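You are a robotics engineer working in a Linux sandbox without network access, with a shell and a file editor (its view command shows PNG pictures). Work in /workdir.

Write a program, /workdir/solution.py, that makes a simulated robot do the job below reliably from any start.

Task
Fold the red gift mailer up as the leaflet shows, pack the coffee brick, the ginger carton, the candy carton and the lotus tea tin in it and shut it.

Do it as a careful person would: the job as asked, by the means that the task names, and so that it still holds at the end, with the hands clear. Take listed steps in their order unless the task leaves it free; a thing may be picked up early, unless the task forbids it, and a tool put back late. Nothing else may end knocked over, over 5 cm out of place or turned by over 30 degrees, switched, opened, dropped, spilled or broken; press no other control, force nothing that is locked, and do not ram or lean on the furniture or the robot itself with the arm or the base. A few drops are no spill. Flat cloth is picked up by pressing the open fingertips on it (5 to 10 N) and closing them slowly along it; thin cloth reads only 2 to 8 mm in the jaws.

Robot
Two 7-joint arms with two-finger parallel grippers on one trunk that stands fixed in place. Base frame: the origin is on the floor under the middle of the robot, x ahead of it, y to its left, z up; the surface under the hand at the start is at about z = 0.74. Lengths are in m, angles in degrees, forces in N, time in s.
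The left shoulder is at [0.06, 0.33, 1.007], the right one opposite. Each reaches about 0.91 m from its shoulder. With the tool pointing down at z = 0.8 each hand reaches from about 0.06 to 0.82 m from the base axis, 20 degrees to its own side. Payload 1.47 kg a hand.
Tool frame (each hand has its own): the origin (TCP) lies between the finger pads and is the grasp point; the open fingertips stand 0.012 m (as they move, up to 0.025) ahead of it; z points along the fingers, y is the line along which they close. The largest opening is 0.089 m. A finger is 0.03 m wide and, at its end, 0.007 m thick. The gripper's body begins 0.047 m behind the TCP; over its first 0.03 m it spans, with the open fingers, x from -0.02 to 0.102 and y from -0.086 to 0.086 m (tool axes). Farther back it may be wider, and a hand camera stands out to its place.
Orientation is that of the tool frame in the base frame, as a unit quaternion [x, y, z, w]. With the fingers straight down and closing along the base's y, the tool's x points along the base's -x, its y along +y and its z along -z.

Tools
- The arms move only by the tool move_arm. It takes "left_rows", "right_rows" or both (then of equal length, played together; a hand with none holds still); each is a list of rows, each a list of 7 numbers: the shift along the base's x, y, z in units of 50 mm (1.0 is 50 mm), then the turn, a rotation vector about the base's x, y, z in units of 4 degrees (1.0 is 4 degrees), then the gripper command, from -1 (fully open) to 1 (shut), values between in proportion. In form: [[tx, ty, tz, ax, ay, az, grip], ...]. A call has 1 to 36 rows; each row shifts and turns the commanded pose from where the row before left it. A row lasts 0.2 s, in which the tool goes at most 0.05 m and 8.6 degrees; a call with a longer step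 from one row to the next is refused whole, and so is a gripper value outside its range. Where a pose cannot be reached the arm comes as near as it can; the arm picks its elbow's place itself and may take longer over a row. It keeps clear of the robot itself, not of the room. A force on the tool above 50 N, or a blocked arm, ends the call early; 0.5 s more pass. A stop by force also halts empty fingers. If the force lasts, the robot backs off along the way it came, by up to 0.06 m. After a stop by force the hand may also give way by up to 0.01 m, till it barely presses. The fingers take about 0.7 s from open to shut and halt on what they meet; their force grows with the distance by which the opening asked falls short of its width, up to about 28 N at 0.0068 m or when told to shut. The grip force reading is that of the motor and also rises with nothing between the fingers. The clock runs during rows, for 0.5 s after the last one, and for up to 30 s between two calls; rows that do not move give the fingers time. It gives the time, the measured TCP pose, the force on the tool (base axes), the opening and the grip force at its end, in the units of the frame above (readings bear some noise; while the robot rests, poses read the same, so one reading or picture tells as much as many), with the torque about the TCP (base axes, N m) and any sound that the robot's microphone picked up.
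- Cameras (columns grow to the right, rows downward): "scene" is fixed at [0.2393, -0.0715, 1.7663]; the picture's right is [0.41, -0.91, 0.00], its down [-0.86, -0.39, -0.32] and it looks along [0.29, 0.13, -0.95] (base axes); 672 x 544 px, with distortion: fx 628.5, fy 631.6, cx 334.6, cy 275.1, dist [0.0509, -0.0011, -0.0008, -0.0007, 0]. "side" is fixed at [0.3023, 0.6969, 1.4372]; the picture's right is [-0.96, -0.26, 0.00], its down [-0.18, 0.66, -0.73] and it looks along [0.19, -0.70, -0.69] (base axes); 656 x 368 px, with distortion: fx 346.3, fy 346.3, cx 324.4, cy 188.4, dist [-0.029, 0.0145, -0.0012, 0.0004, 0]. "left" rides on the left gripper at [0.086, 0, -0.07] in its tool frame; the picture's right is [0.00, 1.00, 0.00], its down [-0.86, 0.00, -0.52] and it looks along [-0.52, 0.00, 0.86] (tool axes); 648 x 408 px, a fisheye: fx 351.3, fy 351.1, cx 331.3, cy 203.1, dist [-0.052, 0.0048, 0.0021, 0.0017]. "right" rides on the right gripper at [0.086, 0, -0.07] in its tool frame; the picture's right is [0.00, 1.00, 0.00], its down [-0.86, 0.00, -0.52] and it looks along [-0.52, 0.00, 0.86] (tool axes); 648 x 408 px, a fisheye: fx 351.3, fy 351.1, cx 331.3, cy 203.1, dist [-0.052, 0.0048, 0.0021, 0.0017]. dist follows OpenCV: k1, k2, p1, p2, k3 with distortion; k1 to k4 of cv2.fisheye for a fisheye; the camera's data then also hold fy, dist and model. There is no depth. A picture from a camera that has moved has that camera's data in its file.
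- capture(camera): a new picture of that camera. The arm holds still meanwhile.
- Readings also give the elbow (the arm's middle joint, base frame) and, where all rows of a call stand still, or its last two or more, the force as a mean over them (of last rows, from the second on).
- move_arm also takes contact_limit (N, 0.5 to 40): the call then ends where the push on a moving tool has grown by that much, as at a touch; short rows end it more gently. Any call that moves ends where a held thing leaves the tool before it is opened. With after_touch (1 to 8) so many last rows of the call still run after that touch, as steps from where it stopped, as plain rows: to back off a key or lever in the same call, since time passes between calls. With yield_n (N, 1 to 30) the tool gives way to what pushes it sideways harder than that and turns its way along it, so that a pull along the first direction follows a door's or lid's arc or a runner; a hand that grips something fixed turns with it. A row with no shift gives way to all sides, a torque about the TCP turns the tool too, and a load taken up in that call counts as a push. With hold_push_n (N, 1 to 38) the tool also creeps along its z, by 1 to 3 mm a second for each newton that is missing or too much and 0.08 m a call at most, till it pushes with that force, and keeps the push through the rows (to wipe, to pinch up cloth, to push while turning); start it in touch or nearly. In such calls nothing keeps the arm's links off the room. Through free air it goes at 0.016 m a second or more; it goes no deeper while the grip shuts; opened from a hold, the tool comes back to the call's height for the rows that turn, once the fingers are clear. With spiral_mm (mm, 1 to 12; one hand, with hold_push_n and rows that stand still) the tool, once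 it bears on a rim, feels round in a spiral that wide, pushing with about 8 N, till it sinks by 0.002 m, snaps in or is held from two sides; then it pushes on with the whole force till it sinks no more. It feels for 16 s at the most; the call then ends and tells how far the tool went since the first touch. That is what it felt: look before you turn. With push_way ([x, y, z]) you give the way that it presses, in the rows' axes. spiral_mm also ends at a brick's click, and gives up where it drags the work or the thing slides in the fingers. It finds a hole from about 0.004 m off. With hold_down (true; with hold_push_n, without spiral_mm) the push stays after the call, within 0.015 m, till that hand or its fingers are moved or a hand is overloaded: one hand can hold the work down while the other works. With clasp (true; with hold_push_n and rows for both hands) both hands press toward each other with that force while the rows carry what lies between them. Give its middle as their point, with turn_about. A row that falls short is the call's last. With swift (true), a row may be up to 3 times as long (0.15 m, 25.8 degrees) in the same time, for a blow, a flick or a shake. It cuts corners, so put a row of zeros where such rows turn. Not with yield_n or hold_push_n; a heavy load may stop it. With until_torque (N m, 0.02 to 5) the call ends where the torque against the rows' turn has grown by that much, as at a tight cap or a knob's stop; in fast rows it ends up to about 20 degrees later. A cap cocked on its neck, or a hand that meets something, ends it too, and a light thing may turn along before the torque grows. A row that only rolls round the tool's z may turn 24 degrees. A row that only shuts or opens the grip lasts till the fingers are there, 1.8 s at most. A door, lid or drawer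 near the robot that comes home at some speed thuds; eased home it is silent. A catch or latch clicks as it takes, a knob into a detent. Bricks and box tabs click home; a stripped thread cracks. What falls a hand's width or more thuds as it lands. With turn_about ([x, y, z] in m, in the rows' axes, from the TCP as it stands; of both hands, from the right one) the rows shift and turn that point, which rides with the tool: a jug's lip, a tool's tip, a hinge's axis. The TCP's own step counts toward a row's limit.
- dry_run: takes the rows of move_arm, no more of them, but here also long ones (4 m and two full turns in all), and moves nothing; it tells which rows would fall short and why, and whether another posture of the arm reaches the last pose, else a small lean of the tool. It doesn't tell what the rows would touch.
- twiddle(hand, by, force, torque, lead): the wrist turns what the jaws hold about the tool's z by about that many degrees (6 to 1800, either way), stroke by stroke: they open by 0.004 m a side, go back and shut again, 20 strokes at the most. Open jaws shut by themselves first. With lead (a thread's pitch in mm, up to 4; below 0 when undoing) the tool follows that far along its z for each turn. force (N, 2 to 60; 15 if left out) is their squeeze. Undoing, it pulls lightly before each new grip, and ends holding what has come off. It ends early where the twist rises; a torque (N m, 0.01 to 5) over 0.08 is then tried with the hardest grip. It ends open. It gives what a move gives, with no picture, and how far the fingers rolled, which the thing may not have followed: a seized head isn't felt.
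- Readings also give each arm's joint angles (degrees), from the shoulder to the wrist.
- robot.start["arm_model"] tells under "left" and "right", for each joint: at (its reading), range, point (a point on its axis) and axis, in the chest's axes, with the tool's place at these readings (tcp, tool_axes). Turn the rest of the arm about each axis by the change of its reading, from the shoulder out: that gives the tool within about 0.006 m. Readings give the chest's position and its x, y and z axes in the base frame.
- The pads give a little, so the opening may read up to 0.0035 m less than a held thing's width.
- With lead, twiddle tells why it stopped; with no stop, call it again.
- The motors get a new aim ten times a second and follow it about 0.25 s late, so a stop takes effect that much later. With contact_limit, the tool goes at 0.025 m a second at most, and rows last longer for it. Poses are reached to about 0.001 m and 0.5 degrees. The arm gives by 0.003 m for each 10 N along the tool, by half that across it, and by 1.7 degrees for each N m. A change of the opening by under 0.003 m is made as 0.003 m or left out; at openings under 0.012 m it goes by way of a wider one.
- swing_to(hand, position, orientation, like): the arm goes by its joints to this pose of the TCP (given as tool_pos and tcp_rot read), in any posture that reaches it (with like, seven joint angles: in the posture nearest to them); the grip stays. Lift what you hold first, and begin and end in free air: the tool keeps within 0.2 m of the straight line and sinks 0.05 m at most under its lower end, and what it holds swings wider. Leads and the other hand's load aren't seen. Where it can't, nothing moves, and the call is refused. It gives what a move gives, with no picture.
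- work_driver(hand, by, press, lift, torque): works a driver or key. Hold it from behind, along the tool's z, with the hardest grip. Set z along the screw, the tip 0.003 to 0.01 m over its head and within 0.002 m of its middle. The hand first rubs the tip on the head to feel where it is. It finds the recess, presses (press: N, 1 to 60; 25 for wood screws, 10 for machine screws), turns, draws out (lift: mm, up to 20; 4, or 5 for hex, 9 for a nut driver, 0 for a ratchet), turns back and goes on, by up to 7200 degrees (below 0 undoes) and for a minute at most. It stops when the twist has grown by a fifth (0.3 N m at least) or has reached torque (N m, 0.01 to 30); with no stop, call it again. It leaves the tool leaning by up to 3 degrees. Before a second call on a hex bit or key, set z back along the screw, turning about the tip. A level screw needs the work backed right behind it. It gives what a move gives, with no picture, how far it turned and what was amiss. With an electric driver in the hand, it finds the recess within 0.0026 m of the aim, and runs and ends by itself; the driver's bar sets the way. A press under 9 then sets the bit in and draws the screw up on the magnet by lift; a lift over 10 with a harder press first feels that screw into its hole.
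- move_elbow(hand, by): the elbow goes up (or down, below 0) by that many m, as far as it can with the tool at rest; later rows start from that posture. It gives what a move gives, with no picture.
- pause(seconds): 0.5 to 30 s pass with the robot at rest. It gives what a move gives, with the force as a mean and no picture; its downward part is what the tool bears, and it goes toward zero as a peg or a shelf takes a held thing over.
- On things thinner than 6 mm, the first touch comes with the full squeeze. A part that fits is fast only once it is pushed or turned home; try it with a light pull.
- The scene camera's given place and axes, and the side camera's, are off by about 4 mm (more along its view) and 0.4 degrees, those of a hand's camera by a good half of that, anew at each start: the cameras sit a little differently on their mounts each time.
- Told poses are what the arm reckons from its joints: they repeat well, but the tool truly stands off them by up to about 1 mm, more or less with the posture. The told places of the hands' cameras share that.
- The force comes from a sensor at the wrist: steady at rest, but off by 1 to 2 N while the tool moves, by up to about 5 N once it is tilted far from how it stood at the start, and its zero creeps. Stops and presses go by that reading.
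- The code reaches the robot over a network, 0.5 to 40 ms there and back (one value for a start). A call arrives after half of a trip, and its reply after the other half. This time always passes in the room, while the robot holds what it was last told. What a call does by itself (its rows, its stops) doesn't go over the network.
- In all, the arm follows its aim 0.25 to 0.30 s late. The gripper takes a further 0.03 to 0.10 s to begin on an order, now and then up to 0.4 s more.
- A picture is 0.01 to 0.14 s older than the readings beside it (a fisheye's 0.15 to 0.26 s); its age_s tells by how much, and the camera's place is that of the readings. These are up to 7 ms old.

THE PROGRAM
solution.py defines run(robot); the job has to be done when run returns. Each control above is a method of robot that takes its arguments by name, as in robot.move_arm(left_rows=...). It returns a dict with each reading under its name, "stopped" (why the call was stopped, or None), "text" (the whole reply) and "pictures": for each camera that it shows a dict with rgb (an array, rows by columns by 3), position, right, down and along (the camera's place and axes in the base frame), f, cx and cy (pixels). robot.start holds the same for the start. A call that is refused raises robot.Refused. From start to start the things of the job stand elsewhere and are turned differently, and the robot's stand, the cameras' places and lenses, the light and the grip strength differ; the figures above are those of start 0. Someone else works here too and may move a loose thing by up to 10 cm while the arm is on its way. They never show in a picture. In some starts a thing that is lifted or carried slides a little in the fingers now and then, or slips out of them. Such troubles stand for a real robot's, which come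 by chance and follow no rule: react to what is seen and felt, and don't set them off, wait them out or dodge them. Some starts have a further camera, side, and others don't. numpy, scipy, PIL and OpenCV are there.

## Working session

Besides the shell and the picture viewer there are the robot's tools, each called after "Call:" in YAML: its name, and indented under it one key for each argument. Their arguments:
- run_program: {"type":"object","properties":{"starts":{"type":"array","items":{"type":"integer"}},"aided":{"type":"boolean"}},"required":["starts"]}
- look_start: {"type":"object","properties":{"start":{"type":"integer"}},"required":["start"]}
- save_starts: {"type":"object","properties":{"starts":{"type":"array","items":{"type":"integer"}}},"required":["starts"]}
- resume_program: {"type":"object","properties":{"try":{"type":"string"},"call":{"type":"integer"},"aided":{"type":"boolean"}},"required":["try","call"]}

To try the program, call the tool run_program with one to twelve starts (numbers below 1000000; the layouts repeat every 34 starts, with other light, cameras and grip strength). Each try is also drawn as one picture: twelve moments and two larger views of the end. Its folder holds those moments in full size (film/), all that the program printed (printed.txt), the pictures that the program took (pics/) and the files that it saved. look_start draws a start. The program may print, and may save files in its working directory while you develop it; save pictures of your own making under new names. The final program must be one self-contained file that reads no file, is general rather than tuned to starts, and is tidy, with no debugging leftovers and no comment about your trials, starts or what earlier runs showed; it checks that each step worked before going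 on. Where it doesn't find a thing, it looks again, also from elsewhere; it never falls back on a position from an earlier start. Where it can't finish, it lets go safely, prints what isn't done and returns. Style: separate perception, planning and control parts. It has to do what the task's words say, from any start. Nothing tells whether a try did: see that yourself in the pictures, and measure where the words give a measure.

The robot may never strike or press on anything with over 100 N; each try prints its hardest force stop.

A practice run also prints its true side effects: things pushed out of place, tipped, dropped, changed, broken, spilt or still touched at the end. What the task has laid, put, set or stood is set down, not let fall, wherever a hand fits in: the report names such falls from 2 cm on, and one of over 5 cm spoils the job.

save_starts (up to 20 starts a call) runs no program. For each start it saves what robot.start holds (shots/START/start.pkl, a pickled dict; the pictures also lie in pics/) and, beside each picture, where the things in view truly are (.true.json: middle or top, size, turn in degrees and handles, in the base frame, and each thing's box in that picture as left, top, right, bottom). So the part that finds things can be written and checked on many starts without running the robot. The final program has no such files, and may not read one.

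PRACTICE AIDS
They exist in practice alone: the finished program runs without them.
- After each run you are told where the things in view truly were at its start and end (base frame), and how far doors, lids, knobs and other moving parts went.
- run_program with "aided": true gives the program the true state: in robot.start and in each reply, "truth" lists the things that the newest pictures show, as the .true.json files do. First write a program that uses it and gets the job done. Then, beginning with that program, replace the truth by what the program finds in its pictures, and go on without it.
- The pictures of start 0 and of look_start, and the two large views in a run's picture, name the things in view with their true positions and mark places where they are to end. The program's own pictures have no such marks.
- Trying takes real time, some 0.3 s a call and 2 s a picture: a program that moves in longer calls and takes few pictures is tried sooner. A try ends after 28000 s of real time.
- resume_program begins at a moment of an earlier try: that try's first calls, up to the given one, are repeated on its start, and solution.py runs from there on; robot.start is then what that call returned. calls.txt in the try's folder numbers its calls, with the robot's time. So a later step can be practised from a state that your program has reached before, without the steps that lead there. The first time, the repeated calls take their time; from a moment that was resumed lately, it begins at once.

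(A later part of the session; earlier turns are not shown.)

```bash
cd /workdir && cat src/f_fold.py
```

```text
# ======================================================================================
# Planning: folding the tray
# ======================================================================================

SET_TIME = 6.0
HANGING = on_table(430, 0, -90)
HELD = 88.0
WALLS = {"front": 6, "back": 6, "lid": 5}


def before(box, side):
    """A hand's place for looking at the mailer from the front."""
    return box @ tool((side * 220, -90, 230), leaning(side * 22), -Y)


def beside(box, side):
    """A hand's place for looking down on the mailer from its side."""
    return box @ tool((side * 230, -10, 260), leaning(side * 40), -side * X)


def ear_pinch(side):
    return tool((side * (EAR_X + 13), -89, MID), -side * X, -Y, CARD)


def wall_pinch(side, wide):
    """A grip on the flat front wall from its free edge; a wide one leans away from the other hand."""
    if wide:
        return tool((side * 58, -91, MID), (-side * sin(24), cos(24), 0), -side * X, CARD)
    return tool((side * 28, -91, MID), Y, -side * X, CARD)


def wing_pinch(side):
    return tool((side * 112, 200, MID), (-side * cos(12), -sin(12), 0), Y, CARD)


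def on_front(box, side, angle, wide=False):
    return box @ folded("front", {"front": angle}) @ wall_pinch(side, wide)


def lift_ear(arms, eyes, box, side):
    """Catch a front ear's edge with one pad and bend the ear up, while the other hand holds the blank down."""
    def pad(x, z, lean=4.0):
        return box @ tool((side * x, -86, z), leaning(side * lean), -Y, 60, (0, -side * 30)), 60

    def holder(z):
        return box @ tool((-side * 45, -86, z), leaning(-side * 20), -Y, 0, (0, side * 4.4)), 0

    other = -side
    arms.move({other: [holder(40)], side: [pad(162, 40)]})
    arms.move({other: [holder(5)], side: [pad(162, 2)]}, pace=12, settle=1)
    arms.press(other, 16)
    require(apart(eyes.find_mailer(eyes.look(*SIDES, scene=True)).box, box) < 14, "the blank is not where it was")
    free, x, z = arms.force(side), 162.0, 2.0
    while (arms.force(side) - free)[2] < 0.6 and z > -3:
        z -= 0.8
        arms.go(side, pad(x, z), settle=2)
    while side * (arms.force(side) - free) @ box[:3, 0] < 5.5:
        x -= 1.5
        if x < 140:
            raise Trouble("the pad missed the ear's edge")
        arms.go(side, pad(x, z), settle=2)
    edge = apply(inverse(box) @ arms.pose(side), (0, -side * 30, finger_reach(60))) * (side, 1, 1)
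    load = edge[0] - x
    arms.go(side, *(pad(edge[0] - EAR_LENGTH * (1 - cos(a)) - load * cos(a),
                        z + (edge[2] - z) * min(1, a / 10) + (EAR_LENGTH - load) * sin(a), 4 + a / 4)
                    for a in steps(0, 42, 2)), settle=1)
    arms.go(side, pad(165, 36, 14), pace=12)


def pinch_ear(arms, box, side):
    def ramp(x, z):
        return box @ tool((side * x, -86, z), leaning(side * 35), -Y, 40, (0, -side * 20)), 40

    grip = box @ folded(("front ear", side), {("front ear", side): 55}) @ ear_pinch(side)
    arms.go(side, ramp(165, 12))
    arms.go(side, ramp(163, 5), ramp(118, 5), (grip, 14), pace=7)
    arms.pinch([side], "a front ear")


def raise_front(arms, box, side):
    """Raise the front wall by its pinched ear, hand the wall over and flatten the ear again."""
    def on_ear(angle):
        return box @ folded(("front ear", side), {("front ear", side): 55, "front": angle}) @ ear_pinch(side)

    other = -side
    arms.lift_off(other)
    arms.go(other, (backed(on_front(box, other, 80), 110), 30))
    arms.go(side, *map(on_ear, steps(0, 64, 5)))
    note("wall up")
    arms.go(other, backed(on_front(box, other, 64), 50), on_front(box, other, 64), pace=20)
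    arms.pinch([other], "the front wall")
    note("handover")
    arms.grip({side: 30})
    arms.go(side, on_ear(64) @ shift(x=55, z=-20))

    def flatten(x, y, z=18):
        return box @ tool((side * x, y, z), leaning(side * 10), -Y, 0, (15, 0)), 0

    arms.move({other: [on_front(box, other, a) for a in (72, 80, 88)],
               side: [flatten(160, 0, 90), flatten(145, -15, 50), flatten(145, -15)]})
    arms.go(side, flatten(147, -60), flatten(145, -82), pace=14)
    note("ear flat")
    arms.go(side, flatten(147, -50), flatten(200, -30, 110))


def set_front(arms, eyes, side):
    """Draw the blank straight by its pinched front wall and bend that well past upright so that it stays up."""
    box = on_table(np.clip(eyes.mailer.box[0, 3], NEAREST, TRAY[0, 3]), 0, -90)
    eyes.mailer = Mailer(box, {**eyes.mailer.angles, "front": 75})
    arms.go(side, on_front(box, side, 88), pace=20)
    arms.go(side, *(on_front(box, side, a) for a in steps(88, 140, 6)))
    arms.wait(SET_TIME)
    note("front over")
    arms.go(side, *(on_front(box, side, a) for a in steps(140, 84, 8)))


def raise_back(arms, eyes, goal, side):
    """Let the blank hang by its front wall, take a wing and fold the back wall while setting it down at the goal."""
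    def on_wing(where, angle, lead):
        return where @ folded("lid", {"back": angle, "lid": lead}) @ wing_pinch(side)

    other, start, box, height, held = -side, eyes.mailer.box, HANGING, 210, 60
    ready = box @ tool((side * 230, 150, 290), leaning(side * 40), Y)
    arms.go(side, ready @ turn(Z, side * -170), ready @ turn(Z, side * -85), ready)
    lifting = ((start, 3, 70), (start, 20, held), (start, 90, held), (box, height, held))
    arms.move({other: [on_front(raised(where, lift), other, angle) for where, lift, angle in lifting],
               side: [(ready, 60)]}, settle=2)
    for _ in range(3):
        require(arms.holds(other), "the blank slipped out of the fingers")
        slope, back = eyes.find_slope(eyes.look(*SIDES, scene=True), box, height, held)
        grip = on_wing(tipped(box, height, slope), back, -2)
        arms.go(side, raised(backed(grip, 110), 60), backed(grip, 60))
        arms.go(side, grip, pace=20)
        note("at wing")
        arms.grip({side: 0})
        if arms.holds(side):
            break
        arms.go(side, (backed(grip, 60), 60), raised(backed(grip, 110), 60), ready, settle=2)
    require(arms.holds(side), "the fingers missed a lid wing")
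    paths = {side: [], other: []}
    for angle in steps(0, 100, 5):
        share = min(1.0, (1 - cos(angle)) / 0.5)
        where = blend(box, goal, share)
        lift = np.interp(angle, (0, 15, 65), (height, height - 30, 0))
        paths[other].append(on_front(raised(where, lift), other, np.interp(angle, (0, 40, 80, 100), (held, 98, 98, 76))))
        paths[side].append(on_wing(tipped(where, lift + 1, slope * max(0, 1 - angle / 35)), angle, min(angle / 2, 8)))
    eyes.mailer = Mailer(goal, {"front": 75, "back": 10})
    arms.move(paths, carrying=True)
    note("back up")
    require(all(map(arms.holds, SIDES)), "the blank slipped out of the fingers")


def set_back(arms, box, side):
    """Bend the back wall well past upright so that it stays up; the lid is bent back out of the way."""
    def on_wing(angle, slope):
        return box @ folded("lid", {"back": angle, "lid": slope - angle}) @ wing_pinch(side)

    other = -side
    arms.go(side, on_wing(106, 115), on_wing(112, 122))
    arms.grip({other: 24})
    clear = backed(on_front(box, other, 76), 50)
    arms.go(other, clear, *(shift(*box[:3, :3] @ (other * x, -30, z)) @ clear for x, z in ((30, 0), (130, 20))))
    arms.go(side, *(on_wing(a, np.interp(a, (112, 122, 146), (122, 130, 108))) for a in steps(112, 146, 4)))
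    arms.wait(SET_TIME)
    note("back over",['scene','side'])
    arms.go(side, *(on_wing(a, np.interp(a, (110, 146), (84, 108))) for a in steps(146, 110, 8)))
    arms.grip({side: 60})
    arms.go(side, backed(on_wing(100, 78), 70))
    note("released",['scene','side'])


def take_front(arms, box, side):
    """Pinch the standing front wall from above."""
    grip = on_front(box, side, HELD - 4, True)
    arms.go(side, (backed(grip, 55), 45))
    arms.go(side, grip, pace=25)
    arms.pinch([side], "the front wall")
    arms.go(side, on_front(box, side, HELD, True))


def leave(arms, side, gap=30):
    arms.grip({side: gap})
    arms.go(side, backed(arms.aim[side], 65))


def fold_ears(arms, box, side):
    """Sweep a fingertip round the two ears of one side while the other hand holds the front wall."""
    def back(angle):
        z = np.interp(angle, (-25, 50, 140), (20, 34, 26))
        tip = apply(folded(("back ear", side), {"back": 80, ("back ear", side): angle}), (side * 146, 81, 0))
        corner = np.interp(angle, (60, 110), (15, -15)), 0
        return box @ tool((tip[0], tip[1], z), leaning(side * 48), -Y, 0, corner), 0

    def front(angle, z=20):
        tip = apply(folded(("front ear", side), {"front": HELD, ("front ear", side): angle}), (side * 146, -80, 0))
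        corner = np.interp(angle, (60, 110), (-15, 15)), side * 7
        return box @ tool((tip[0], tip[1], z), leaning(side * 12), -Y, 0, corner), 0

    def outside(waypoint, x, z):
        return shift(*box[:3, :3] @ (side * x, 0, z)) @ waypoint[0], 0

    arms.go(side, outside(back(-25), 70, 70), outside(back(-25), 10, 10), back(-25))
    arms.go(side, *map(back, steps(-25, 158, 10)))
    arms.wait(3)
    note("back ear",['side','scene'])
    arms.go(side, *map(back, steps(158, 60, 20)), outside(back(60), 60, 60), outside(front(-35), 30, 70), front(-35))
    arms.go(side, *map(front, steps(-35, 158, 10)))
    arms.wait(3)
    note("front ear")
    arms.go(side, *map(front, steps(158, 70, 20)), front(70, 90))
    note("ears",['side','scene'])


def take_back(arms, box, side, angle, goal):
    """Pinch a back ear and draw the back wall up by it."""
    grip = box @ tool((side * (EAR_X + 1), 33, 30), -Z, -Y, CARD)
    arms.go(side, (raised(grip, 60), 40), settle=1)
    arms.go(side, grip, pace=25)
    arms.pinch([side], "a back ear")
    crease = apply(box, (0, WALL_Y, MID))
    arms.go(side, *(turn(box[:3, 0], (goal - angle) * share, crease) @ grip for share in (0.5, 1)), pace=5, settle=1)


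def take_ears(arms, box, side):
    """Pinch both ears of one side together."""
    grip = box @ tool((side * EAR_X, 0, 21), -Z, -Y, CARD)
    arms.go(side, (raised(grip, 65), 40), settle=1)
    arms.go(side, grip, pace=25, settle=1)
    arms.grip({side: 12})
    arms.pinch([side], "the ears")


def square_walls(arms, eyes, side):
    """Push the pinched ears down, which draws the front and back walls upright."""
    angles = eyes.mailer.angles
    for _ in range(5):
        lacking = min(89 - (angles["front"] + angles["back"]) / 2, 91.5 - max(angles["front"], angles["back"]))
        if lacking < 1.3:
            break
        arms.go(side, raised(arms.aim[side], -0.9 * lacking - 1), pace=4, settle=1)
        note("pushed")
        expected = {wall: angles[wall] + 0.8 * lacking for wall in ("front", "back")}
        angles = eyes.find_mailer(eyes.look(*SIDES, scene=True), {"front": 4, "back": 4, "lid": 3}, expected).angles
    arms.relax(side)
    note("relaxed", ["side", "scene"])


def straddle(box, side, inner, outer, z):
    """The fingers astride a side wall, with their pads this far from the mailer's middle."""
    return box @ tool((side * (inner + outer) / 2, -5, z), -Z, -Y, outer - inner), outer - inner


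def roll_side(arms, box, side):
    """Tilt the mailer to get a finger under a side wall, raise the wall and roll it over the ears."""
    def finger(x, z, lean, gap=0.0, y=-12.0):
        """The finger nearer the mailer's middle, placed by the back of its tip."""
        return box @ tool((side * x, y, z), leaning(side * lean), -Y, gap, (0, side * (gap / 2 + 7))), gap

    def under(angle):
        return finger(SIDE_X + 102 * cos(angle), 102 * sin(angle), np.interp(angle, (20, 90), (50, 15)))

    def over(angle):
        lean, gap = np.interp(angle, (0, 70), (15, 0)), np.interp(angle, (10, 70), (0, 56))
        return finger(SIDE_X - 4 - 43 * sin(angle), 62 + 43 * cos(angle), lean, gap, -5)

    def tilted(angle):
        return box @ turn(Y, -side * angle, -side * SIDE_X * X) @ inverse(box) @ holding

    other = -side
    holding = arms.aim[other]
    arms.move({other: [tilted(3), tilted(9)], side: [finger(260, 90, 35), finger(255, 25, 50)]})
    arms.go(side, finger(245, 16, 50), finger(208, 16, 50), pace=20)
    note("under")
    arms.move({other: [tilted(a) for a in (6, 3, 1, 0)], side: [under(a) for a in (16, 24, 30, 36)]})
    arms.go(side, *map(under, steps(36, 90, 8)), *map(over, steps(0, 90, 10)))
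    wall("over", side)


def regather_side(arms, box, side):
    """Get the fingers round a side wall that has sprung part way open, and stand it up."""
    def swung(angle):
        pose, gap = straddle(box, side, 63, 119, 62)
        return box @ turn(Y, side * angle, side * SIDE_X * X) @ inverse(box) @ pose, gap

    arms.go(side, straddle(box, side, 80, 136, 110), (backed(swung(45)[0], 45), 56))
    arms.go(side, *map(swung, (45, 30, 15, 0)), pace=15)


def latch_side(arms, box, side):
    """Draw the inner wall down and stroke it until its two tabs click into the floor; tells whether they did."""
    def go(*places, **options):
        arms.go(side, *(straddle(box, side, *place) for place in places), **options)

    clicks = arms.clicks + 2
    go((63, 119, 52), (65, 109, 48), (68, 108, 36), (73, 108, 20), (76, 108, 6), pace=8)
    go((80, 106, 6), (84, 105.5, 6), (88, 105, 7), (92, 105, 8), settle=1)
    wall("nearly", side)
    arms.grip({side: 0})
    wall("pinched", side)
    arms.go(side, straddle(box, side, 100, 109, 9)[0], pace=4, settle=1)
    wall("drawn", side)
    go((98, 112, 9), settle=3)
    wall("eased", side)
    go((99, 113, 3), pace=2, settle=2)
    wall("stroked", side)
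    go((86, 114, 5), settle=1)
    wall("opened", side)
    go((86, 114, 78))
    seat_side(arms, box, side)
    wall("seated", side)
    return arms.clicks >= clicks


def seat_side(arms, box, side):
    """Press on a rolled wall's top until its tabs are home."""
    def tip(z):
        return box @ tool((side * 99, -5, z), -Z, -Y), 0

    arms.go(side, tip(78), tip(70), settle=2)
    free, z = arms.force(side), 62
    while (arms.force(side) - free)[2] < 22 and z > 44:
        z -= 3
        arms.go(side, tip(z), pace=4, settle=1)
    arms.go(side, tip(78))


def fold_side(arms, box, side):
    roll_side(arms, box, side)
    for attempt in range(4):
        with suppress(Trouble):
            if attempt:
                print(f"The {NAME[side]} side wall has not clicked home yet.")
                regather_side(arms, box, side)
            if latch_side(arms, box, side):
                return
    raise Stuck("the tabs of a side wall did not click home")


def on_side(box, side, z=32):
    return box @ tool((side * 100, -5, z), -Z, -Y, 9)


def take_side(arms, box, side):
    """Pinch a finished side wall from above."""
    arms.go(side, (on_side(box, side, 78), 30), settle=1)
    arms.go(side, on_side(box, side), pace=25)
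    arms.pinch([side], "a side wall", 9)


def draw_mailer(arms, eyes, goal, side):
    """Slide the folded tray, with what is in it, to a place by its pinched side wall and let go."""
    for name, place in eyes.goods.items():
        if eyes.mailer.contains(place[:3, 3]):
            eyes.goods[name] = goal @ inverse(eyes.mailer.box) @ place
    eyes.mailer.box = goal
    arms.go(side, on_side(goal, side), pace=15, settle=1)
    leave(arms, side)


def look_over(arms, eyes, loose, expected=None):
    """Stand back with both hands and see how the mailer stands."""
    box = eyes.mailer.box
    arms.stand({LEFT: beside(box, LEFT), RIGHT: before(box, RIGHT)})
    views = eyes.look(*SIDES, scene=True)
    eyes.find_mailer(views, loose, expected)
    return views


def rolled(side):
    return {(panel, side): 90 for panel in ("outer", "strip", "inner", "front ear", "back ear")}


def stand_ready(arms):
    """Bring the hands into the postures in which they fold the front and back walls."""
    for side, posture in ((LEFT, ELBOW_WIDE), (RIGHT, ELBOW_OUT)):
        arms.stand({side: FACING @ tool((side * 200, 420, 200), -Z, -Y)}, posture)


def fold_front_wall(arms, eyes):
    lay_blank(arms, eyes)
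    keep("laid")
    box = eyes.mailer.box
    stand_ready(arms)
    lift_ear(arms, eyes, box, RIGHT)
    note("ear lifted")
    pinch_ear(arms, box, RIGHT)
    note("ear pinched")
    raise_front(arms, box, RIGHT)
    set_front(arms, eyes, LEFT)


def fold_back_wall(arms, eyes):
    if not arms.holds(LEFT):
        grip = on_front(eyes.mailer.box, LEFT, eyes.mailer.angles["front"] + 4)
        stand_ready(arms)
        arms.go(LEFT, (halfway(arms.aim[LEFT], backed(grip, 110), LEFT), 45), backed(grip, 110), backed(grip, 55))
        arms.go(LEFT, grip, pace=20)
        arms.pinch([LEFT], "the front wall")
        note("retaken")
        set_front(arms, eyes, LEFT)
    raise_back(arms, eyes, TRAY, RIGHT)
    set_back(arms, TRAY, RIGHT)
    arms.go(RIGHT, raised(arms.aim[RIGHT], 40))
    eyes.mailer = Mailer(TRAY @ shift(y=-12), {"front": 77, "back": 75, "lid": -10})
    look_over(arms, eyes, {"front": 8, "back": 8, "lid": 10, ("front ear", RIGHT): 10})
    require(min(eyes.mailer.angles["front"], eyes.mailer.angles["back"]) > 55, "a wall did not stay up")


def turn_ears_in(arms, eyes):
    box = eyes.mailer.box
    take_front(arms, box, LEFT)
    fold_ears(arms, box, RIGHT)
    arms.stand({RIGHT: beside(box, RIGHT)})
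    take_front(arms, box, RIGHT)
    leave(arms, LEFT)
    fold_ears(arms, box, LEFT)
    leave(arms, RIGHT)
    ears = [(ear, side) for ear in ("front ear", "back ear") for side in SIDES]
    views = look_over(arms, eyes, {**WALLS, **dict.fromkeys(ears, 4)}, {"front": 80, "back": 68, **dict.fromkeys(ears, 86)})
    note("ears done", ["side", "scene"])
    require(all(likeliest(views, eyes.mailer, ear, (86, 20, 0)) == 86 for ear in ears), "an ear did not stay in")


def fold_right_side(arms, eyes):
    mailer = eyes.mailer
    take_back(arms, mailer.box, RIGHT, mailer.angles["back"], mailer.angles["front"] + 1)
    note("back taken", ["side", "scene"])
    box = eyes.find_mailer(eyes.look(*SIDES, scene=True), WALLS, {"back": mailer.angles["front"]}).box
    take_ears(arms, box, LEFT)
    note("ears pinched", ["side", "scene"])
    leave(arms, RIGHT)
    arms.stand({RIGHT: beside(box, RIGHT)})
    square_walls(arms, eyes, LEFT)
    fold_side(arms, eyes.mailer.box, RIGHT)
    eyes.mailer.angles.update(rolled(RIGHT), front=89, back=89)


def fold_left_side(arms, eyes):
    box = eyes.mailer.box
    take_side(arms, box, RIGHT)
    leave(arms, LEFT)
    fold_side(arms, box, LEFT)
    eyes.mailer.angles.update(rolled(LEFT))
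    draw_mailer(arms, eyes, PACKING, RIGHT)
    arms.stand({side: before(PACKING, side) for side in SIDES})
    views = eyes.look(*SIDES, scene=True)
    mailer = eyes.find_mailer(views, {"lid": 8})
    note("tray", ["side", "scene"])
    require(all(likeliest(views, mailer, ("outer", side), (90, 45, 10)) == 90 for side in SIDES), "a side wall sprang open")
```

```bash
cd /workdir && cat src/d_goods.py
```

```text
# ======================================================================================
# Planning: moving the goods
# ======================================================================================

SHOULDER = {side: np.array([60.0, -side * 330.0, 1007.0]) for side in SIDES}
GRIP_HEIGHT = 12.0
ABOVE_FLOOR, ABOVE_FLAT, ABOVE_WALL = 8.0, 30.0, 65.0
HOVER, OVER_TABLE, OVER_GOODS, OVER_WALL = 75.0, 12.0, 42.0, 75.0
FINGER_ROOM = 55.0
LEAFLET_LEAN = 0.35


def side_of(place):
    return LEFT if place[1, 3] > 0 else RIGHT


def stretch(pose, side):
    """The distance from the shoulder to the wrist."""
    return np.linalg.norm(apply(pose, (0, 0, -247)) - SHOULDER[side])


def hand_points(pose, gap):
    """Points on the outside of a hand: fingers, linkage, camera and body."""
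    tip = finger_reach(gap)
    blocks = ((-15, 15, gap / 2, gap / 2 + 13, tip - 38, tip), (-14, 14, 0, gap / 2 + 45, -72, tip - 50),
              (70, 103, 0, 16, -97, -63), (-55, 45, 0, 45, -220, -80))
    return apply(pose, [(x, side * y, z) for x0, x1, y0, y1, z0, z1 in blocks
                        for x in np.linspace(x0, x1, 3) for y in (y0, y1) for z in (z0, z1) for side in SIDES])


def distance_to(points, place, size):
    """How far the nearest of the points is from a block that stands at a place."""
    local = np.abs(apply(inverse(place), points) - (0, 0, size[2] / 2)) - np.divide(size, 2)
    return np.linalg.norm(np.maximum(local, 0), axis=-1).min()


def leaflet_clearance(table, points):
    return np.min(table.from_leaflet(points) + LEAFLET_LEAN * (points[:, 2] - TABLE))


class Grip:
    """A way to hold one of the goods: the closing direction and the hand's lean in the thing's own frame."""

    def __init__(self, name, direction, lean, height=GRIP_HEIGHT, play=24):
        self.name, self.direction, self.lean, self.play, self.failures = name, direction, lean, play, 0
        self.width = GOODS[name][1 if direction % 180 else 0]
        self.opening = min(FULL_GAP, self.width + play)
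        self.pose = turn(Z, direction) @ tool((0, 0, height + max(0, lean - 20) / 8), leaning(0, lean), -Y, self.width)

    def is_held(self, arms, side):
        return arms.holds(side, self.width - 1)

    def margin(self, eyes, place, side):
        """The room that the hand has to spare at a place, below 0 if it can't go there."""
        pose = place @ self.pose
        if self.failures > 1 or not -10 <= bearing(pose, side) < 230:
            return -np.inf
        points = hand_points(pose, self.opening)
        rooms = [distance_to(points, eyes.goods[name], GOODS[name]) - 4 for name in eyes.goods if name != self.name]
        rooms += [eyes.mailer.clearance(points) - 2, leaflet_clearance(eyes.table, points) - 15]
        return min(*rooms, 700 - stretch(pose, side), 15)


def directions_for(name):
    return range(0, 360, 30 if name == "lotus tea tin" else 90)


def any_grips(name):
    return [Grip(name, direction, lean) for direction in directions_for(name) for lean in (0, -12, 12, -25, 25, 40)]


def packing_grips(name):
    if name == "candy carton":
        return [Grip(name, direction, 0) for direction in (90, 270)]
    return [Grip(name, direction, -12) for direction in range(0, 360, 30 if name == "lotus tea tin" else 180)]


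def probing_grips(name, directions, height):
    """Grips in which the fingertips stay above a height all the way shut."""
    def spare(direction, lean):
        return finger_reach(18) - finger_reach(Grip(name, direction, lean).width) + abs(lean) / 4

    return [Grip(name, direction, lean, height + spare(direction, lean), play)
            for direction in directions for lean in (0, -12, 12) for play in (36, 24, 12)]


def best_grip(eyes, grips, side):
    """The grip with most room, narrow and upright if possible; None if none fits."""
    place = eyes.goods[grips[0].name]
    margins = {grip: grip.margin(eyes, place, side) for grip in grips}
    return max((grip for grip in grips if margins[grip] >= 0), default=None,
               key=lambda grip: margins[grip] + grip.play - 0.2 * (grip.width + abs(grip.lean))
               - 0.02 * abs(bearing(place @ grip.pose, side) - 60))


def halfway(start, goal, side):
    """The pose midway between two others, with the wrist turning the way that its joint allows."""
    twist = turn(Z, -side * (bearing(goal, side) - bearing(start, side)) / 2)
    return blend(moved_to(twist @ start, start[:3, 3]), moved_to(inverse(twist) @ goal, goal[:3, 3]), 0.5)


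def take(arms, eyes, grips, side):
    """Look at one of the goods from above and grip it; None if none of these grips fits."""
    name = grips[0].name
    for _ in range(8):
        grip = best_grip(eyes, grips, side)
        if grip is None:
            return None
        hover = raised(eyes.goods[name] @ grip.pose, HOVER)
        arms.go(side, (halfway(arms.aim[side], hover, side), grip.opening), hover, settle=1)
        views = eyes.look(side)
        if not (eyes.confirm_goods(name, views) or eyes.find_goods(name, views, eyes.goods[name])):
            print(f"The {name} is not where it was.")
            arms.go(side, raised(hover, 170))
            recover(arms, eyes, name, side)
            continue
        place = min((eyes.goods[name] @ turn(Z, angle) for angle in (0, 180)),
                    key=lambda place: apart(place @ grip.pose, hover))
        eyes.goods[name], pose = place, place @ grip.pose
        if apart(raised(pose, HOVER), hover) > 25 or grip.margin(eyes, place, side) < -3:
            continue
        arms.go(side, (raised(pose, 24), grip.opening), pace=25, settle=1)
        if not arms.feel({side: pose}, 4):
            arms.grip({side: grip.width - 6})
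            note("gripped " + name, [NAME[side]])
            if grip.is_held(arms, side):
                return grip
            arms.grip({side: grip.opening})
        grip.failures += 1
        arms.go(side, raised(pose, HOVER))
    raise Trouble(f"the {name} could not be gripped")


def seek_goods(arms, eyes, name, side):
    """Look for one of the goods from above where it last was, then from all over the table."""
    last = eyes.goods.get(name)
    stands = [] if last is None else [(side, min(last[0, 3], 620), last[1, 3], last)]
    for hand, x, y, near in stands + [(hand, x, -hand * 380, None) for hand in (side, -side) for x in (400, 600)]:
        views = []
        for ahead, direction in ((-40, -X), (0, hand * Y - X), (0, hand * Y)):
            stand = tool((x + ahead, y, TABLE + 260), -Z, direction, FULL_GAP)
            arms.go(hand, (halfway(arms.aim[hand], stand, hand), FULL_GAP), stand, settle=1)
            views += eyes.look(hand)
            if eyes.find_goods(name, views, near):
                return
    raise Trouble(f"the {name} was not found")


def carrying_height(eyes, name, *poses):
    """How high one of the goods has to be carried along a way to clear what lies on it."""
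    corners = [(*pose[:2, 3], TABLE) for pose in poses]
    way = np.concatenate([np.linspace(start, end, 30) for start, end in zip(corners, corners[1:])])
    crosses = any(distance_to(way, place, GOODS[other]) < 62 for other, place in eyes.goods.items() if other != name)
    return OVER_WALL if eyes.mailer.distance(poses[0]) < FINGER_ROOM else OVER_GOODS if crosses else OVER_TABLE


def at_gate(box, pose, side):
    """A pose shifted level to the place beside the tray from which the way in is clear of the lid."""
    return moved_to(pose, apply(box, (side * 270, -50, pose[2, 3] - TABLE)))


def carry(arms, eyes, grip, side, *path):
    """Take one of the goods along a path; tells whether it stayed in the fingers."""
    with suppress(Slipped):
        arms.go(side, *path, pace=30, settle=1, carrying=True)
        if grip.is_held(arms, side):
            return True
    print(f"The {grip.name} slipped out of the fingers.")
    eyes.goods[grip.name] = on_table(*arms.aim[side][:2, 3], 0)
    arms.grip({side: grip.width + 6})
    arms.go(side, raised(arms.aim[side], 90))
    return False


def set_down(arms, grip, side, pose, opening):
    """Lower a held thing until it stands and let go of it; where it catches on the way, try a little to each side."""
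    def lower(goal):
        arms.feel({side: raised(goal, -ABOVE_WALL)}, 3)
        log("set down at", apply(inverse(pose), arms.pose(side)[:3, 3]), arms.force(side))
        return arms.pose(side)[2, 3] - goal[2, 3] if grip.is_held(arms, side) else 0.0

    height = lower(pose)
    for aside in (-4 * Y, 4 * X, -4 * X, 4 * Y, 0 * X):
        if height < 11:
            break
        arms.go(side, raised(arms.aim[side], 8), raised(shift(*aside) @ pose, height + 8), pace=8, settle=1)
        height = lower(shift(*aside) @ pose)
    require(height < 30, f"there is no room to set the {grip.name} down")
    arms.grip({side: opening})
    arms.go(side, raised(arms.aim[side], 28), pace=15)
    arms.go(side, raised(pose, HOVER + 15))


def free_spots(eyes, name, side, taken):
    """Places for one of the goods that are clear of the taken ground and the other things, the handiest first."""
    good = (ndimage.distance_transform_edt(~taken) * CELL > 58) & (eyes.table.inland > 50) & (eyes.table.room > 80)
    good &= np.linalg.norm((GRID - SHOULDER[side])[..., :2], axis=2) < 660
    good &= (GRID[..., 0] > 300) & (side * GRID[..., 1] < 0)
    for other, place in eyes.goods.items():
        good &= (np.linalg.norm(GRID - place[:3, 3], axis=2) > 115) | (other == name)
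    spots = GRID[good]
    effort = np.linalg.norm(spots - eyes.goods[name][:3, 3], axis=1)
    effort += 0.5 * np.linalg.norm(spots - (480, -side * 300, TABLE), axis=1)
    return spots[np.argsort(effort)]


def put_aside(arms, eyes, grip, side, taken):
    """Carry a gripped thing to free ground and set it down as it will lie in the mailer; tells whether it got there."""
    name, start = grip.name, eyes.goods[grip.name]
    yaws = [90 - grip.direction] if name == "lotus tea tin" else [-90, 90]
    places = (on_table(*spot[:2], yaw) for spot in free_spots(eyes, name, side, taken) for yaw in yaws + [yaws[0] + 180])
    goal = next((place for place in places if grip.margin(eyes, place, side) > 8
                 and any(later.margin(eyes, place, side) > 8 for later in packing_grips(name))), start)
    height = carrying_height(eyes, name, start, goal)
    here, there = raised(start @ grip.pose, height), raised(goal @ grip.pose, height)
    out = [here, at_gate(eyes.mailer.box, here, side)] if height == OVER_WALL else [here]
    if not carry(arms, eyes, grip, side, *out, halfway(out[-1], there, side), there, raised(goal @ grip.pose, 8)):
        return False
    set_down(arms, grip, side, goal @ grip.pose, grip.opening)
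    eyes.goods[name] = goal
    return True


def park(arms, eyes, name, taken):
    """Move one of the goods off the taken ground; tells whether a grip fitted."""
    side = side_of(eyes.goods[name])
    grip = take(arms, eyes, any_grips(name), side)
    if grip and not put_aside(arms, eyes, grip, side, taken):
        recover(arms, eyes, name, side)
    return grip is not None


def spot_heap(arms, eyes, name, side):
    """Look straight down on a thing that may lie any way up; None if it isn't near its last place."""
    heap = eyes.goods[name]
    for aside in (50, -46):
        if heap is not None:
            stand = tool((min(heap[0, 3], 660), heap[1, 3] + side * aside, TABLE + 260), -Z, side * Y, FULL_GAP)
            arms.go(side, (halfway(arms.aim[side], stand, side), FULL_GAP), stand, settle=1)
            heap = search_heap(*eyes.look(side), name, heap, eyes.table)
    return heap


def take_heap(arms, eyes, name, side, height):
    """Shut the fingers at a height over the place of one of the goods; the grip, if the thing reaches up there."""
    for directions in ((90, 270), [direction for direction in directions_for(name) if direction % 180 != 90]):
        grip = best_grip(eyes, probing_grips(name, directions, height), side)
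        log("   heap grip", height, grip and (grip.direction, grip.lean, grip.play))
        if grip is None:
            continue
        pose = eyes.goods[name] @ grip.pose
        high = raised(pose, 190 - height)
        arms.go(side, (halfway(arms.aim[side], high, side), grip.opening), high, raised(pose, HOVER), settle=1)
        blocked = arms.feel({side: pose}, 4)
        if not blocked:
            arms.grip({side: 0})
            note("probed " + name, [NAME[side]])
            if arms.gap(side) > 12:
                grip.width = arms.gap(side) + 1
                return grip
        arms.go(side, high)
        if not blocked:
            break
    return None


def tip_over(arms, place, grip, side):
    """Lay a thing that stands on its edge flat, with a rising push of one pad."""
    _, height, thickness = GOODS[grip.name]

    def pad(x, z):
        return place @ turn(Z, grip.direction) @ tool((x, 0, z), -Z, -Y, 80, (0, -40)), 80

    back = thickness / 2
    arms.go(side, pad(back + 8, height + 20), pad(back + 8, height - 18), settle=1)
    arms.go(side, pad(back, height - 16), pad(back - 8, height - 9), pad(-back - 6, height - 4), pace=4, settle=3)
    arms.go(side, pad(-back, height + 60))


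def probing_heights(mailer, name, place):
    """At which heights to feel for one of the goods that may be lying badly, the highest first."""
    if mailer.distance(place) > 0:
        return [ABOVE_WALL if mailer.distance(place) < FINGER_ROOM else ABOVE_FLAT]
    astray = np.linalg.norm((place - slot(mailer.box, name))[:2, 3]) > 5
    return [ABOVE_WALL, ABOVE_FLAT + CARD] + ([ABOVE_FLOOR] if astray else [])


def recover(arms, eyes, name, side):
    """Find one of the goods that slipped or was moved and lay it flat on the table; in the tray it may have to stay."""
    probed = None
    for _ in range(7):
        heap = spot_heap(arms, eyes, name, side)
        if heap is None:
            seek_goods(arms, eyes, name, side)
            side = side_of(eyes.goods[name])
            continue
        eyes.goods[name] = heap
        if probed is not None and np.linalg.norm((heap - probed)[:3, 3]) < 5:
            return
        grips = (take_heap(arms, eyes, name, side, height) for height in probing_heights(eyes.mailer, name, heap))
        grip, probed = next(filter(None, grips), None), None
        if grip:
            on_edge = grip.width < GOODS[name][2] + 8
            if put_aside(arms, eyes, grip, side, ground_needed(eyes.mailer.box, eyes.mailer.box)) and on_edge:
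                tip_over(arms, eyes.goods[name], grip, side)
        elif eyes.mailer.distance(heap) == 0:
            probed = heap
        elif not make_room(arms, eyes, name):
            return seek_goods(arms, eyes, name, side)
```

```bash
cd /workdir && ls runs/101_start178; cat dev/wall178.txt; cat runs/101_start178/log.txt | cut -c1-220; cat src/c_control.py; cat src/h_job.py
```

```text
calls.txt
film
film.png
log.txt
pics
printed.txt
solution.py
survey.pkl
side=RIGHT
local=tool((side*(SIDE_X-4-43),-5,62),leaning(0),-Y,56,(0,side*(28+7)))
b=arms.pose(side)@inverse(local); box=on_table(b[0,3],b[1,3],yaw_of(b))
eyes.mailer=Mailer(box,{'front':89,'back':89})
arms.asked[RIGHT]=56
def go(*places, **options):
    arms.go(side, *(straddle(box, side, *place) for place in places), **options)
wall('start',side)
<start> 90.1 68.8 21.9 tab x 36.9 z 62.1 rf=89.7 rb=89.6 ([0.489, 0.003, 0.741], 0) F [ 0.8 -0.3  2.5] w 55.8 tip [91.5 -5.  63.5] clicks 0
<nearly> 89.5 70.7 103.8 tab x 91.1 z 3.1 rf=89.5 rb=89.5 ([0.489, 0.004, 0.742], 0) F [ 0.  -0.8  0.3] w 13.7 tip [98.7 -5.7 18.2] clicks 0
<pinched> 90.0 69.3 110.7 tab x 96.9 z 2.9 rf=89.6 rb=89.6 ([0.489, 0.004, 0.742], 0) F [-0.2 -2.  -0.1] w 9.4 tip [100.   -5.4  17.9] clicks 0
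<push 17> 90.1 69.3 110.7 tab x 96.9 z 2.8 rf=89.6 rb=89.6 ([0.489, 0.004, 0.741], 0) F [-0.7 -2.1  3.3] w 9.4 tip [100.   -5.3  17.5] clicks 0
<push 14> 90.1 69.3 110.7 tab x 96.9 z 2.8 rf=89.7 rb=89.7 ([0.489, 0.004, 0.741], 0) F [-2.5 -3.9  8. ] w 9.4 tip [99.9 -5.3 17.5] clicks 0
<push 11> 90.3 69.3 110.7 tab x 96.9 z 2.8 rf=89.8 rb=89.8 ([0.489, 0.004, 0.741], 0) F [-5.  -6.5 14.8] w 9.4 tip [99.8 -5.3 17.4] clicks 0
<push 8> 90.3 69.6 110.5 tab x 97.0 z 2.8 rf=89.8 rb=89.8 ([0.489, 0.004, 0.741], 0) F [-6.2 -8.2 20.2] w 9.4 tip [99.7 -5.3 17.2] clicks 0
<push 5> 90.3 70.0 110.0 tab x 96.9 z 2.7 rf=89.8 rb=89.8 ([0.489, 0.005, 0.741], 0) F [-6.1 -9.2 22.2] w 9.4 tip [99.5 -4.5 15.3] clicks 0
<push 2> 90.3 70.1 110.0 tab x 97.0 z 2.7 rf=89.8 rb=89.8 ([0.489, 0.005, 0.741], 0) F [-6.9 -9.9 28.3] w 9.4 tip [99.5 -4.5 15.3] clicks 0
<push -1> 90.3 70.7 109.4 tab x 97.0 z 2.7 rf=89.8 rb=89.8 ([0.489, 0.005, 0.741], 0) F [ -8.8 -12.2  34.1] w 9.4 tip [99.5 -4.5 15.2] clicks 0
<push -4> 90.3 71.8 108.4 tab x 97.0 z 2.5 rf=89.8 rb=89.8 ([0.489, 0.005, 0.741], 0) F [ -8.3 -12.4  35.6] w 9.4 tip [99.6 -3.8 12.8] clicks 0
<push -7> 90.3 72.9 107.3 tab x 97.0 z 2.4 rf=89.8 rb=89.8 ([0.489, 0.005, 0.741], 0) F [ -7.7 -13.6  35.8] w 9.4 tip [99.6 -3.4 10.3] clicks 0
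<relaxed> 90.1 73.2 107.0 tab x 97.0 z 2.4 rf=89.7 rb=89.7 ([0.489, 0.005, 0.742], 0) F [-0.1 -3.   2.1] w 9.4 tip [99.7 -3.4 10.3] clicks 0
<opened> 89.8 71.8 107.2 tab x 95.8 z 2.6 rf=89.6 rb=89.6 ([0.489, 0.003, 0.742], 0) F [-0.2  0.   0.1] w 28.5 tip [99.9 -4.9 11.6] clicks 0
KEYS [('heard', 'click, click')]
   >> 301.5 heard: click, click
<seated> 89.5 92.8 86.5 tab x 95.8 z 0.2 rf=89.5 rb=89.5 ([0.489, 0.003, 0.741], 0) F [-0.1  0.2 -0.5] w 0.0 tip [99.1 -4.4 79.2] clicks 2


# ======================================================================================
# Control
# ======================================================================================

# Joint angles from which an arm stays clear of its limits; the camera's bearing is added to the last one.
ELBOW_UP = (-10, 5, 10, 112, 0, 72, -180)
ELBOW_OUT = (-70, 60, 95, 125, -50, 70, -130)
ELBOW_WIDE = (-60, 88, 95, 115, -60, 80, -125)
ELBOW_LOW = (-81, 90, 116, 124, -48, 81, -132)


class Arms:
    """Moves the hands through tool poses and keeps track of what they were told."""

    def __init__(self, robot):
        self.robot = robot
        self.reading, self.clicks = robot.start, 0
        self.aim = {side: self.pose(side) for side in SIDES}
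        self.asked = {side: self.gap(side) if self.gap(side) > 11 else 0.0 for side in SIDES}

    def pose(self, side):
        pose = shift(*np.multiply(self.reading[NAME[side] + "_tool_pos"], 1000))
        pose[:3, :3] = Rotation.from_quat(self.reading[NAME[side] + "_tcp_rot"]).as_matrix()
        return pose

    def gap(self, side):
        return 1000 * self.reading[NAME[side] + "_grip_width"]

    def force(self, side):
        steady = self.reading.get(NAME[side] + "_mean force")
        return np.array(self.reading[NAME[side] + "_wrist_force"] if steady is None else steady)

    def _row(self, side, move=(0, 0, 0), spin=(0, 0, 0)):
        grip = np.clip(1 - 2 * self.asked[side] / FULL_GAP, -1, 1)
        return [*(float(v) / 50 for v in move), *(float(v) / 4 for v in spin), float(grip)]

    def _play(self, rows, **options):
        self.reading = self.robot.move_arm(**{NAME[side] + "_rows": rows[side] for side in rows}, **options)
        self.clicks += (self.reading.get("heard") or "").count("click")
        return self.reading["stopped"]

    def _rows(self, paths, pace, spin_pace, settle):
        """Rows for all hands, and for each row the number of the waypoint that it leads to."""
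        rows, leads = {side: [] for side in paths}, []
        for index in range(max(map(len, paths.values()))):
            legs, count = {}, 1
            for side, path in paths.items():
                goal = path[min(index, len(path) - 1)]
                goal, self.asked[side] = goal if isinstance(goal, tuple) else (goal, self.asked[side])
                legs[side] = goal[:3, 3] - self.aim[side][:3, 3], rotation_between(self.aim[side], goal)
                count = max(count, np.linalg.norm(legs[side][0]) / pace, np.linalg.norm(legs[side][1]) / spin_pace)
                self.aim[side] = goal
            count = int(np.ceil(count - 1e-6))
            leads += [index] * count
            for side, (move, spin) in legs.items():
                rows[side] += [self._row(side, move / count, spin / count)] * count
        for side in rows:
            rows[side] += [self._row(side)] * settle
        return rows, leads + leads[-1:] * settle

    def move(self, paths, pace=45.0, spin_pace=8.4, settle=0, carrying=False):
        """Play the hands' paths together; a waypoint is a pose or a (pose, opening) pair."""
        for attempt in range(3):
            rows, leads = self._rows(paths, pace, spin_pace, settle)
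            for first in range(0, len(leads), 36):
                stopped = self._play({side: rows[side][first:first + 36] for side in rows})
                if stopped:
                    break
            else:
                goals = {side: [self.aim[side]] for side in paths}
                try:
                    return self._check_arrival(paths, settle)
                except Trouble:
                    if attempt:
                        raise
                    paths = goals
                    continue
            self.aim.update({side: self.pose(side) for side in paths})
            if "left the tool" not in stopped:
                raise Trouble("a move was stopped: " + stopped)
            if carrying:
                raise Slipped(stopped)
            paths = {side: self._rest_of(side, path) for side, path in paths.items()}
        raise Trouble("a move was stopped again and again")

    def _rest_of(self, side, path):
        places = [(goal[0] if isinstance(goal, tuple) else goal)[:3, 3] for goal in path]
        return path[int(np.argmin(np.linalg.norm(places - self.aim[side][:3, 3], axis=1))):]

    def _check_arrival(self, sides, settled=False):
        """Make sure that the hands got there; a free hand at rest also shows where its aim truly lies."""
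        for side in sides:
            pose = self.pose(side)
            miss = np.linalg.norm(pose[:3, 3] - self.aim[side][:3, 3])
            twist = np.linalg.norm(rotation_between(pose, self.aim[side]))
            if miss > 4 + 0.8 * np.linalg.norm(self.force(side)) or twist > 4:
                self.aim[side] = pose
                raise Trouble(f"the {NAME[side]} hand fell short of a pose by {miss:.0f} mm and {twist:.0f} degrees")
            if settled and np.linalg.norm(self.force(side)) < 2.5:
                self.aim[side] = blend(self.aim[side], pose, 0.5)

    def go(self, side, *path, **options):
        self.move({side: list(path)}, **options)

    def feel(self, goals, newtons):
        """Go straight toward poses until a tool meets something; tells whether one did."""
        rows, leads = self._rows({side: [goal] for side, goal in goals.items()}, 4.0, 8.4, 0)
        for first in range(0, len(leads), 36):
            if self._play({side: rows[side][first:first + 36] for side in rows}, contact_limit=newtons):
                self.aim.update({side: self.pose(side) for side in goals})
                return True
        return False

    def grip(self, gaps):
        """Open or shut the fingers where the hands stand."""
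        self.asked.update(gaps)
        self._play({side: [self._row(side)] * 2 for side in gaps})

    def holds(self, side, thickness=CARD):
        return -2 < self.gap(side) - thickness < 2.5

    def pinch(self, sides, what, thickness=CARD):
        """Shut the fingers on a part of the mailer and make sure that they have it."""
        self.grip(dict.fromkeys(sides, 0))
        require(all(self.holds(side, thickness) for side in sides), f"the fingers missed {what}")

    def press(self, side, newtons, rows=8):
        """Bear down with the fingertips, and keep doing so while the other hand works."""
        self._play({side: [self._row(side)] * rows}, hold_push_n=newtons, push_way=[0.0, 0.0, -1.0], hold_down=True)
        self.aim[side] = self.pose(side)

    def lift_off(self, side):
        """End a press by rising clear of it."""
        self._play({side: [self._row(side, move=25 * Z)] * 2 + [self._row(side)]})
        self.aim[side] = self.pose(side)

    def swing(self, side, pose, posture=ELBOW_OUT):
        """Go to a pose through free air, into the posture nearest to the given one."""
        joints = (*posture[:6], posture[6] + bearing(pose, side))
        try:
            self.reading = self.robot.swing_to(
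                hand=NAME[side], position=(pose[:3, 3] / 1000).tolist(),
                orientation=Rotation.from_matrix(pose[:3, :3]).as_quat().tolist(), like=[float(a) for a in joints])
        except self.robot.Refused:
            return self.go(side, pose)
        self.aim[side] = pose
        self._check_arrival([side])

    def stand(self, poses, posture=ELBOW_OUT):
        """Bring the hands to rest in free air, each in a good posture."""
        self.move({side: [pose] for side, pose in poses.items()})
        for side, pose in poses.items():
            self.swing(side, pose, posture)

    def relax(self, side):
        """Take the strain out of an arm that bears on something."""
        self.go(side, shift(*(self.pose(side) - self.aim[side])[:3, 3]) @ self.aim[side], settle=1)

    def wait(self, seconds):
        self.reading = self.robot.pause(seconds=seconds)

    def withdraw(self):
        """Let go and back away upward; hands that point down first lower what they hold until it rests."""
        self.wait(0.5)
        self.aim = {side: self.pose(side) for side in SIDES}
        holding = [side for side in SIDES if self.gap(side) > self.asked[side] + 1.5]
        if holding:
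            if all(self.aim[side][2, 2] < -0.6 for side in holding):
                drop = min(self.aim[side][2, 3] for side in holding) - TABLE - 25
                self.feel({side: raised(self.aim[side], -max(drop, 1)) for side in holding}, 4)
            self.grip({side: min(FULL_GAP, self.gap(side) + (6 if self.gap(side) > 30 else 20)) for side in holding})
        for side in SIDES:
            clear = backed(self.aim[side], 60)
            with suppress(Trouble):
                self.go(side, clear, raised(clear, max(0, TABLE + 280 - clear[2, 3])), pace=15)


# ======================================================================================
# The job
# ======================================================================================

STEPS = {
    "fold the front wall up": fold_front_wall,
    "fold the back wall up": fold_back_wall,
    "turn the four ears in": turn_ears_in,
    "fold the right side wall": fold_right_side,
    "fold the left side wall": fold_left_side,
    **{f"pack the {name}": partial(pack, name=name) for name in SLOTS},
    "tuck the lid's flaps in": tuck_flaps_in,
    "press the lid shut": press_lid_shut,
}


def carry_out(arms, eyes, step):
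    """Do a step, starting it anew from a fresh look if it goes wrong; tells whether it got done."""
    for attempt in range(4):
        try:
            if attempt and eyes.mailer and eyes.mailer.angles:
                arms.move({side: [halfway(arms.aim[side], before(eyes.mailer.box, side), side)] for side in SIDES})
                look_over(arms, eyes, WALLS)
            step(arms, eyes)
            return True
        except (Trouble, arms.robot.Refused) as trouble:
            print("Trouble:", trouble)
            note("trouble", ["side", "scene"])
            arms.withdraw()
            if isinstance(trouble, Stuck):
                break
    return False


def run(robot):
    arms = Arms(robot)
    eyes = Eyes(robot, arms)
    for index, step in enumerate(STEPS.values()):
        if not carry_out(arms, eyes, step):
            print("Not done:", "; ".join(list(STEPS)[index:]))
            return
    print("The mailer is folded, packed and shut.")
```

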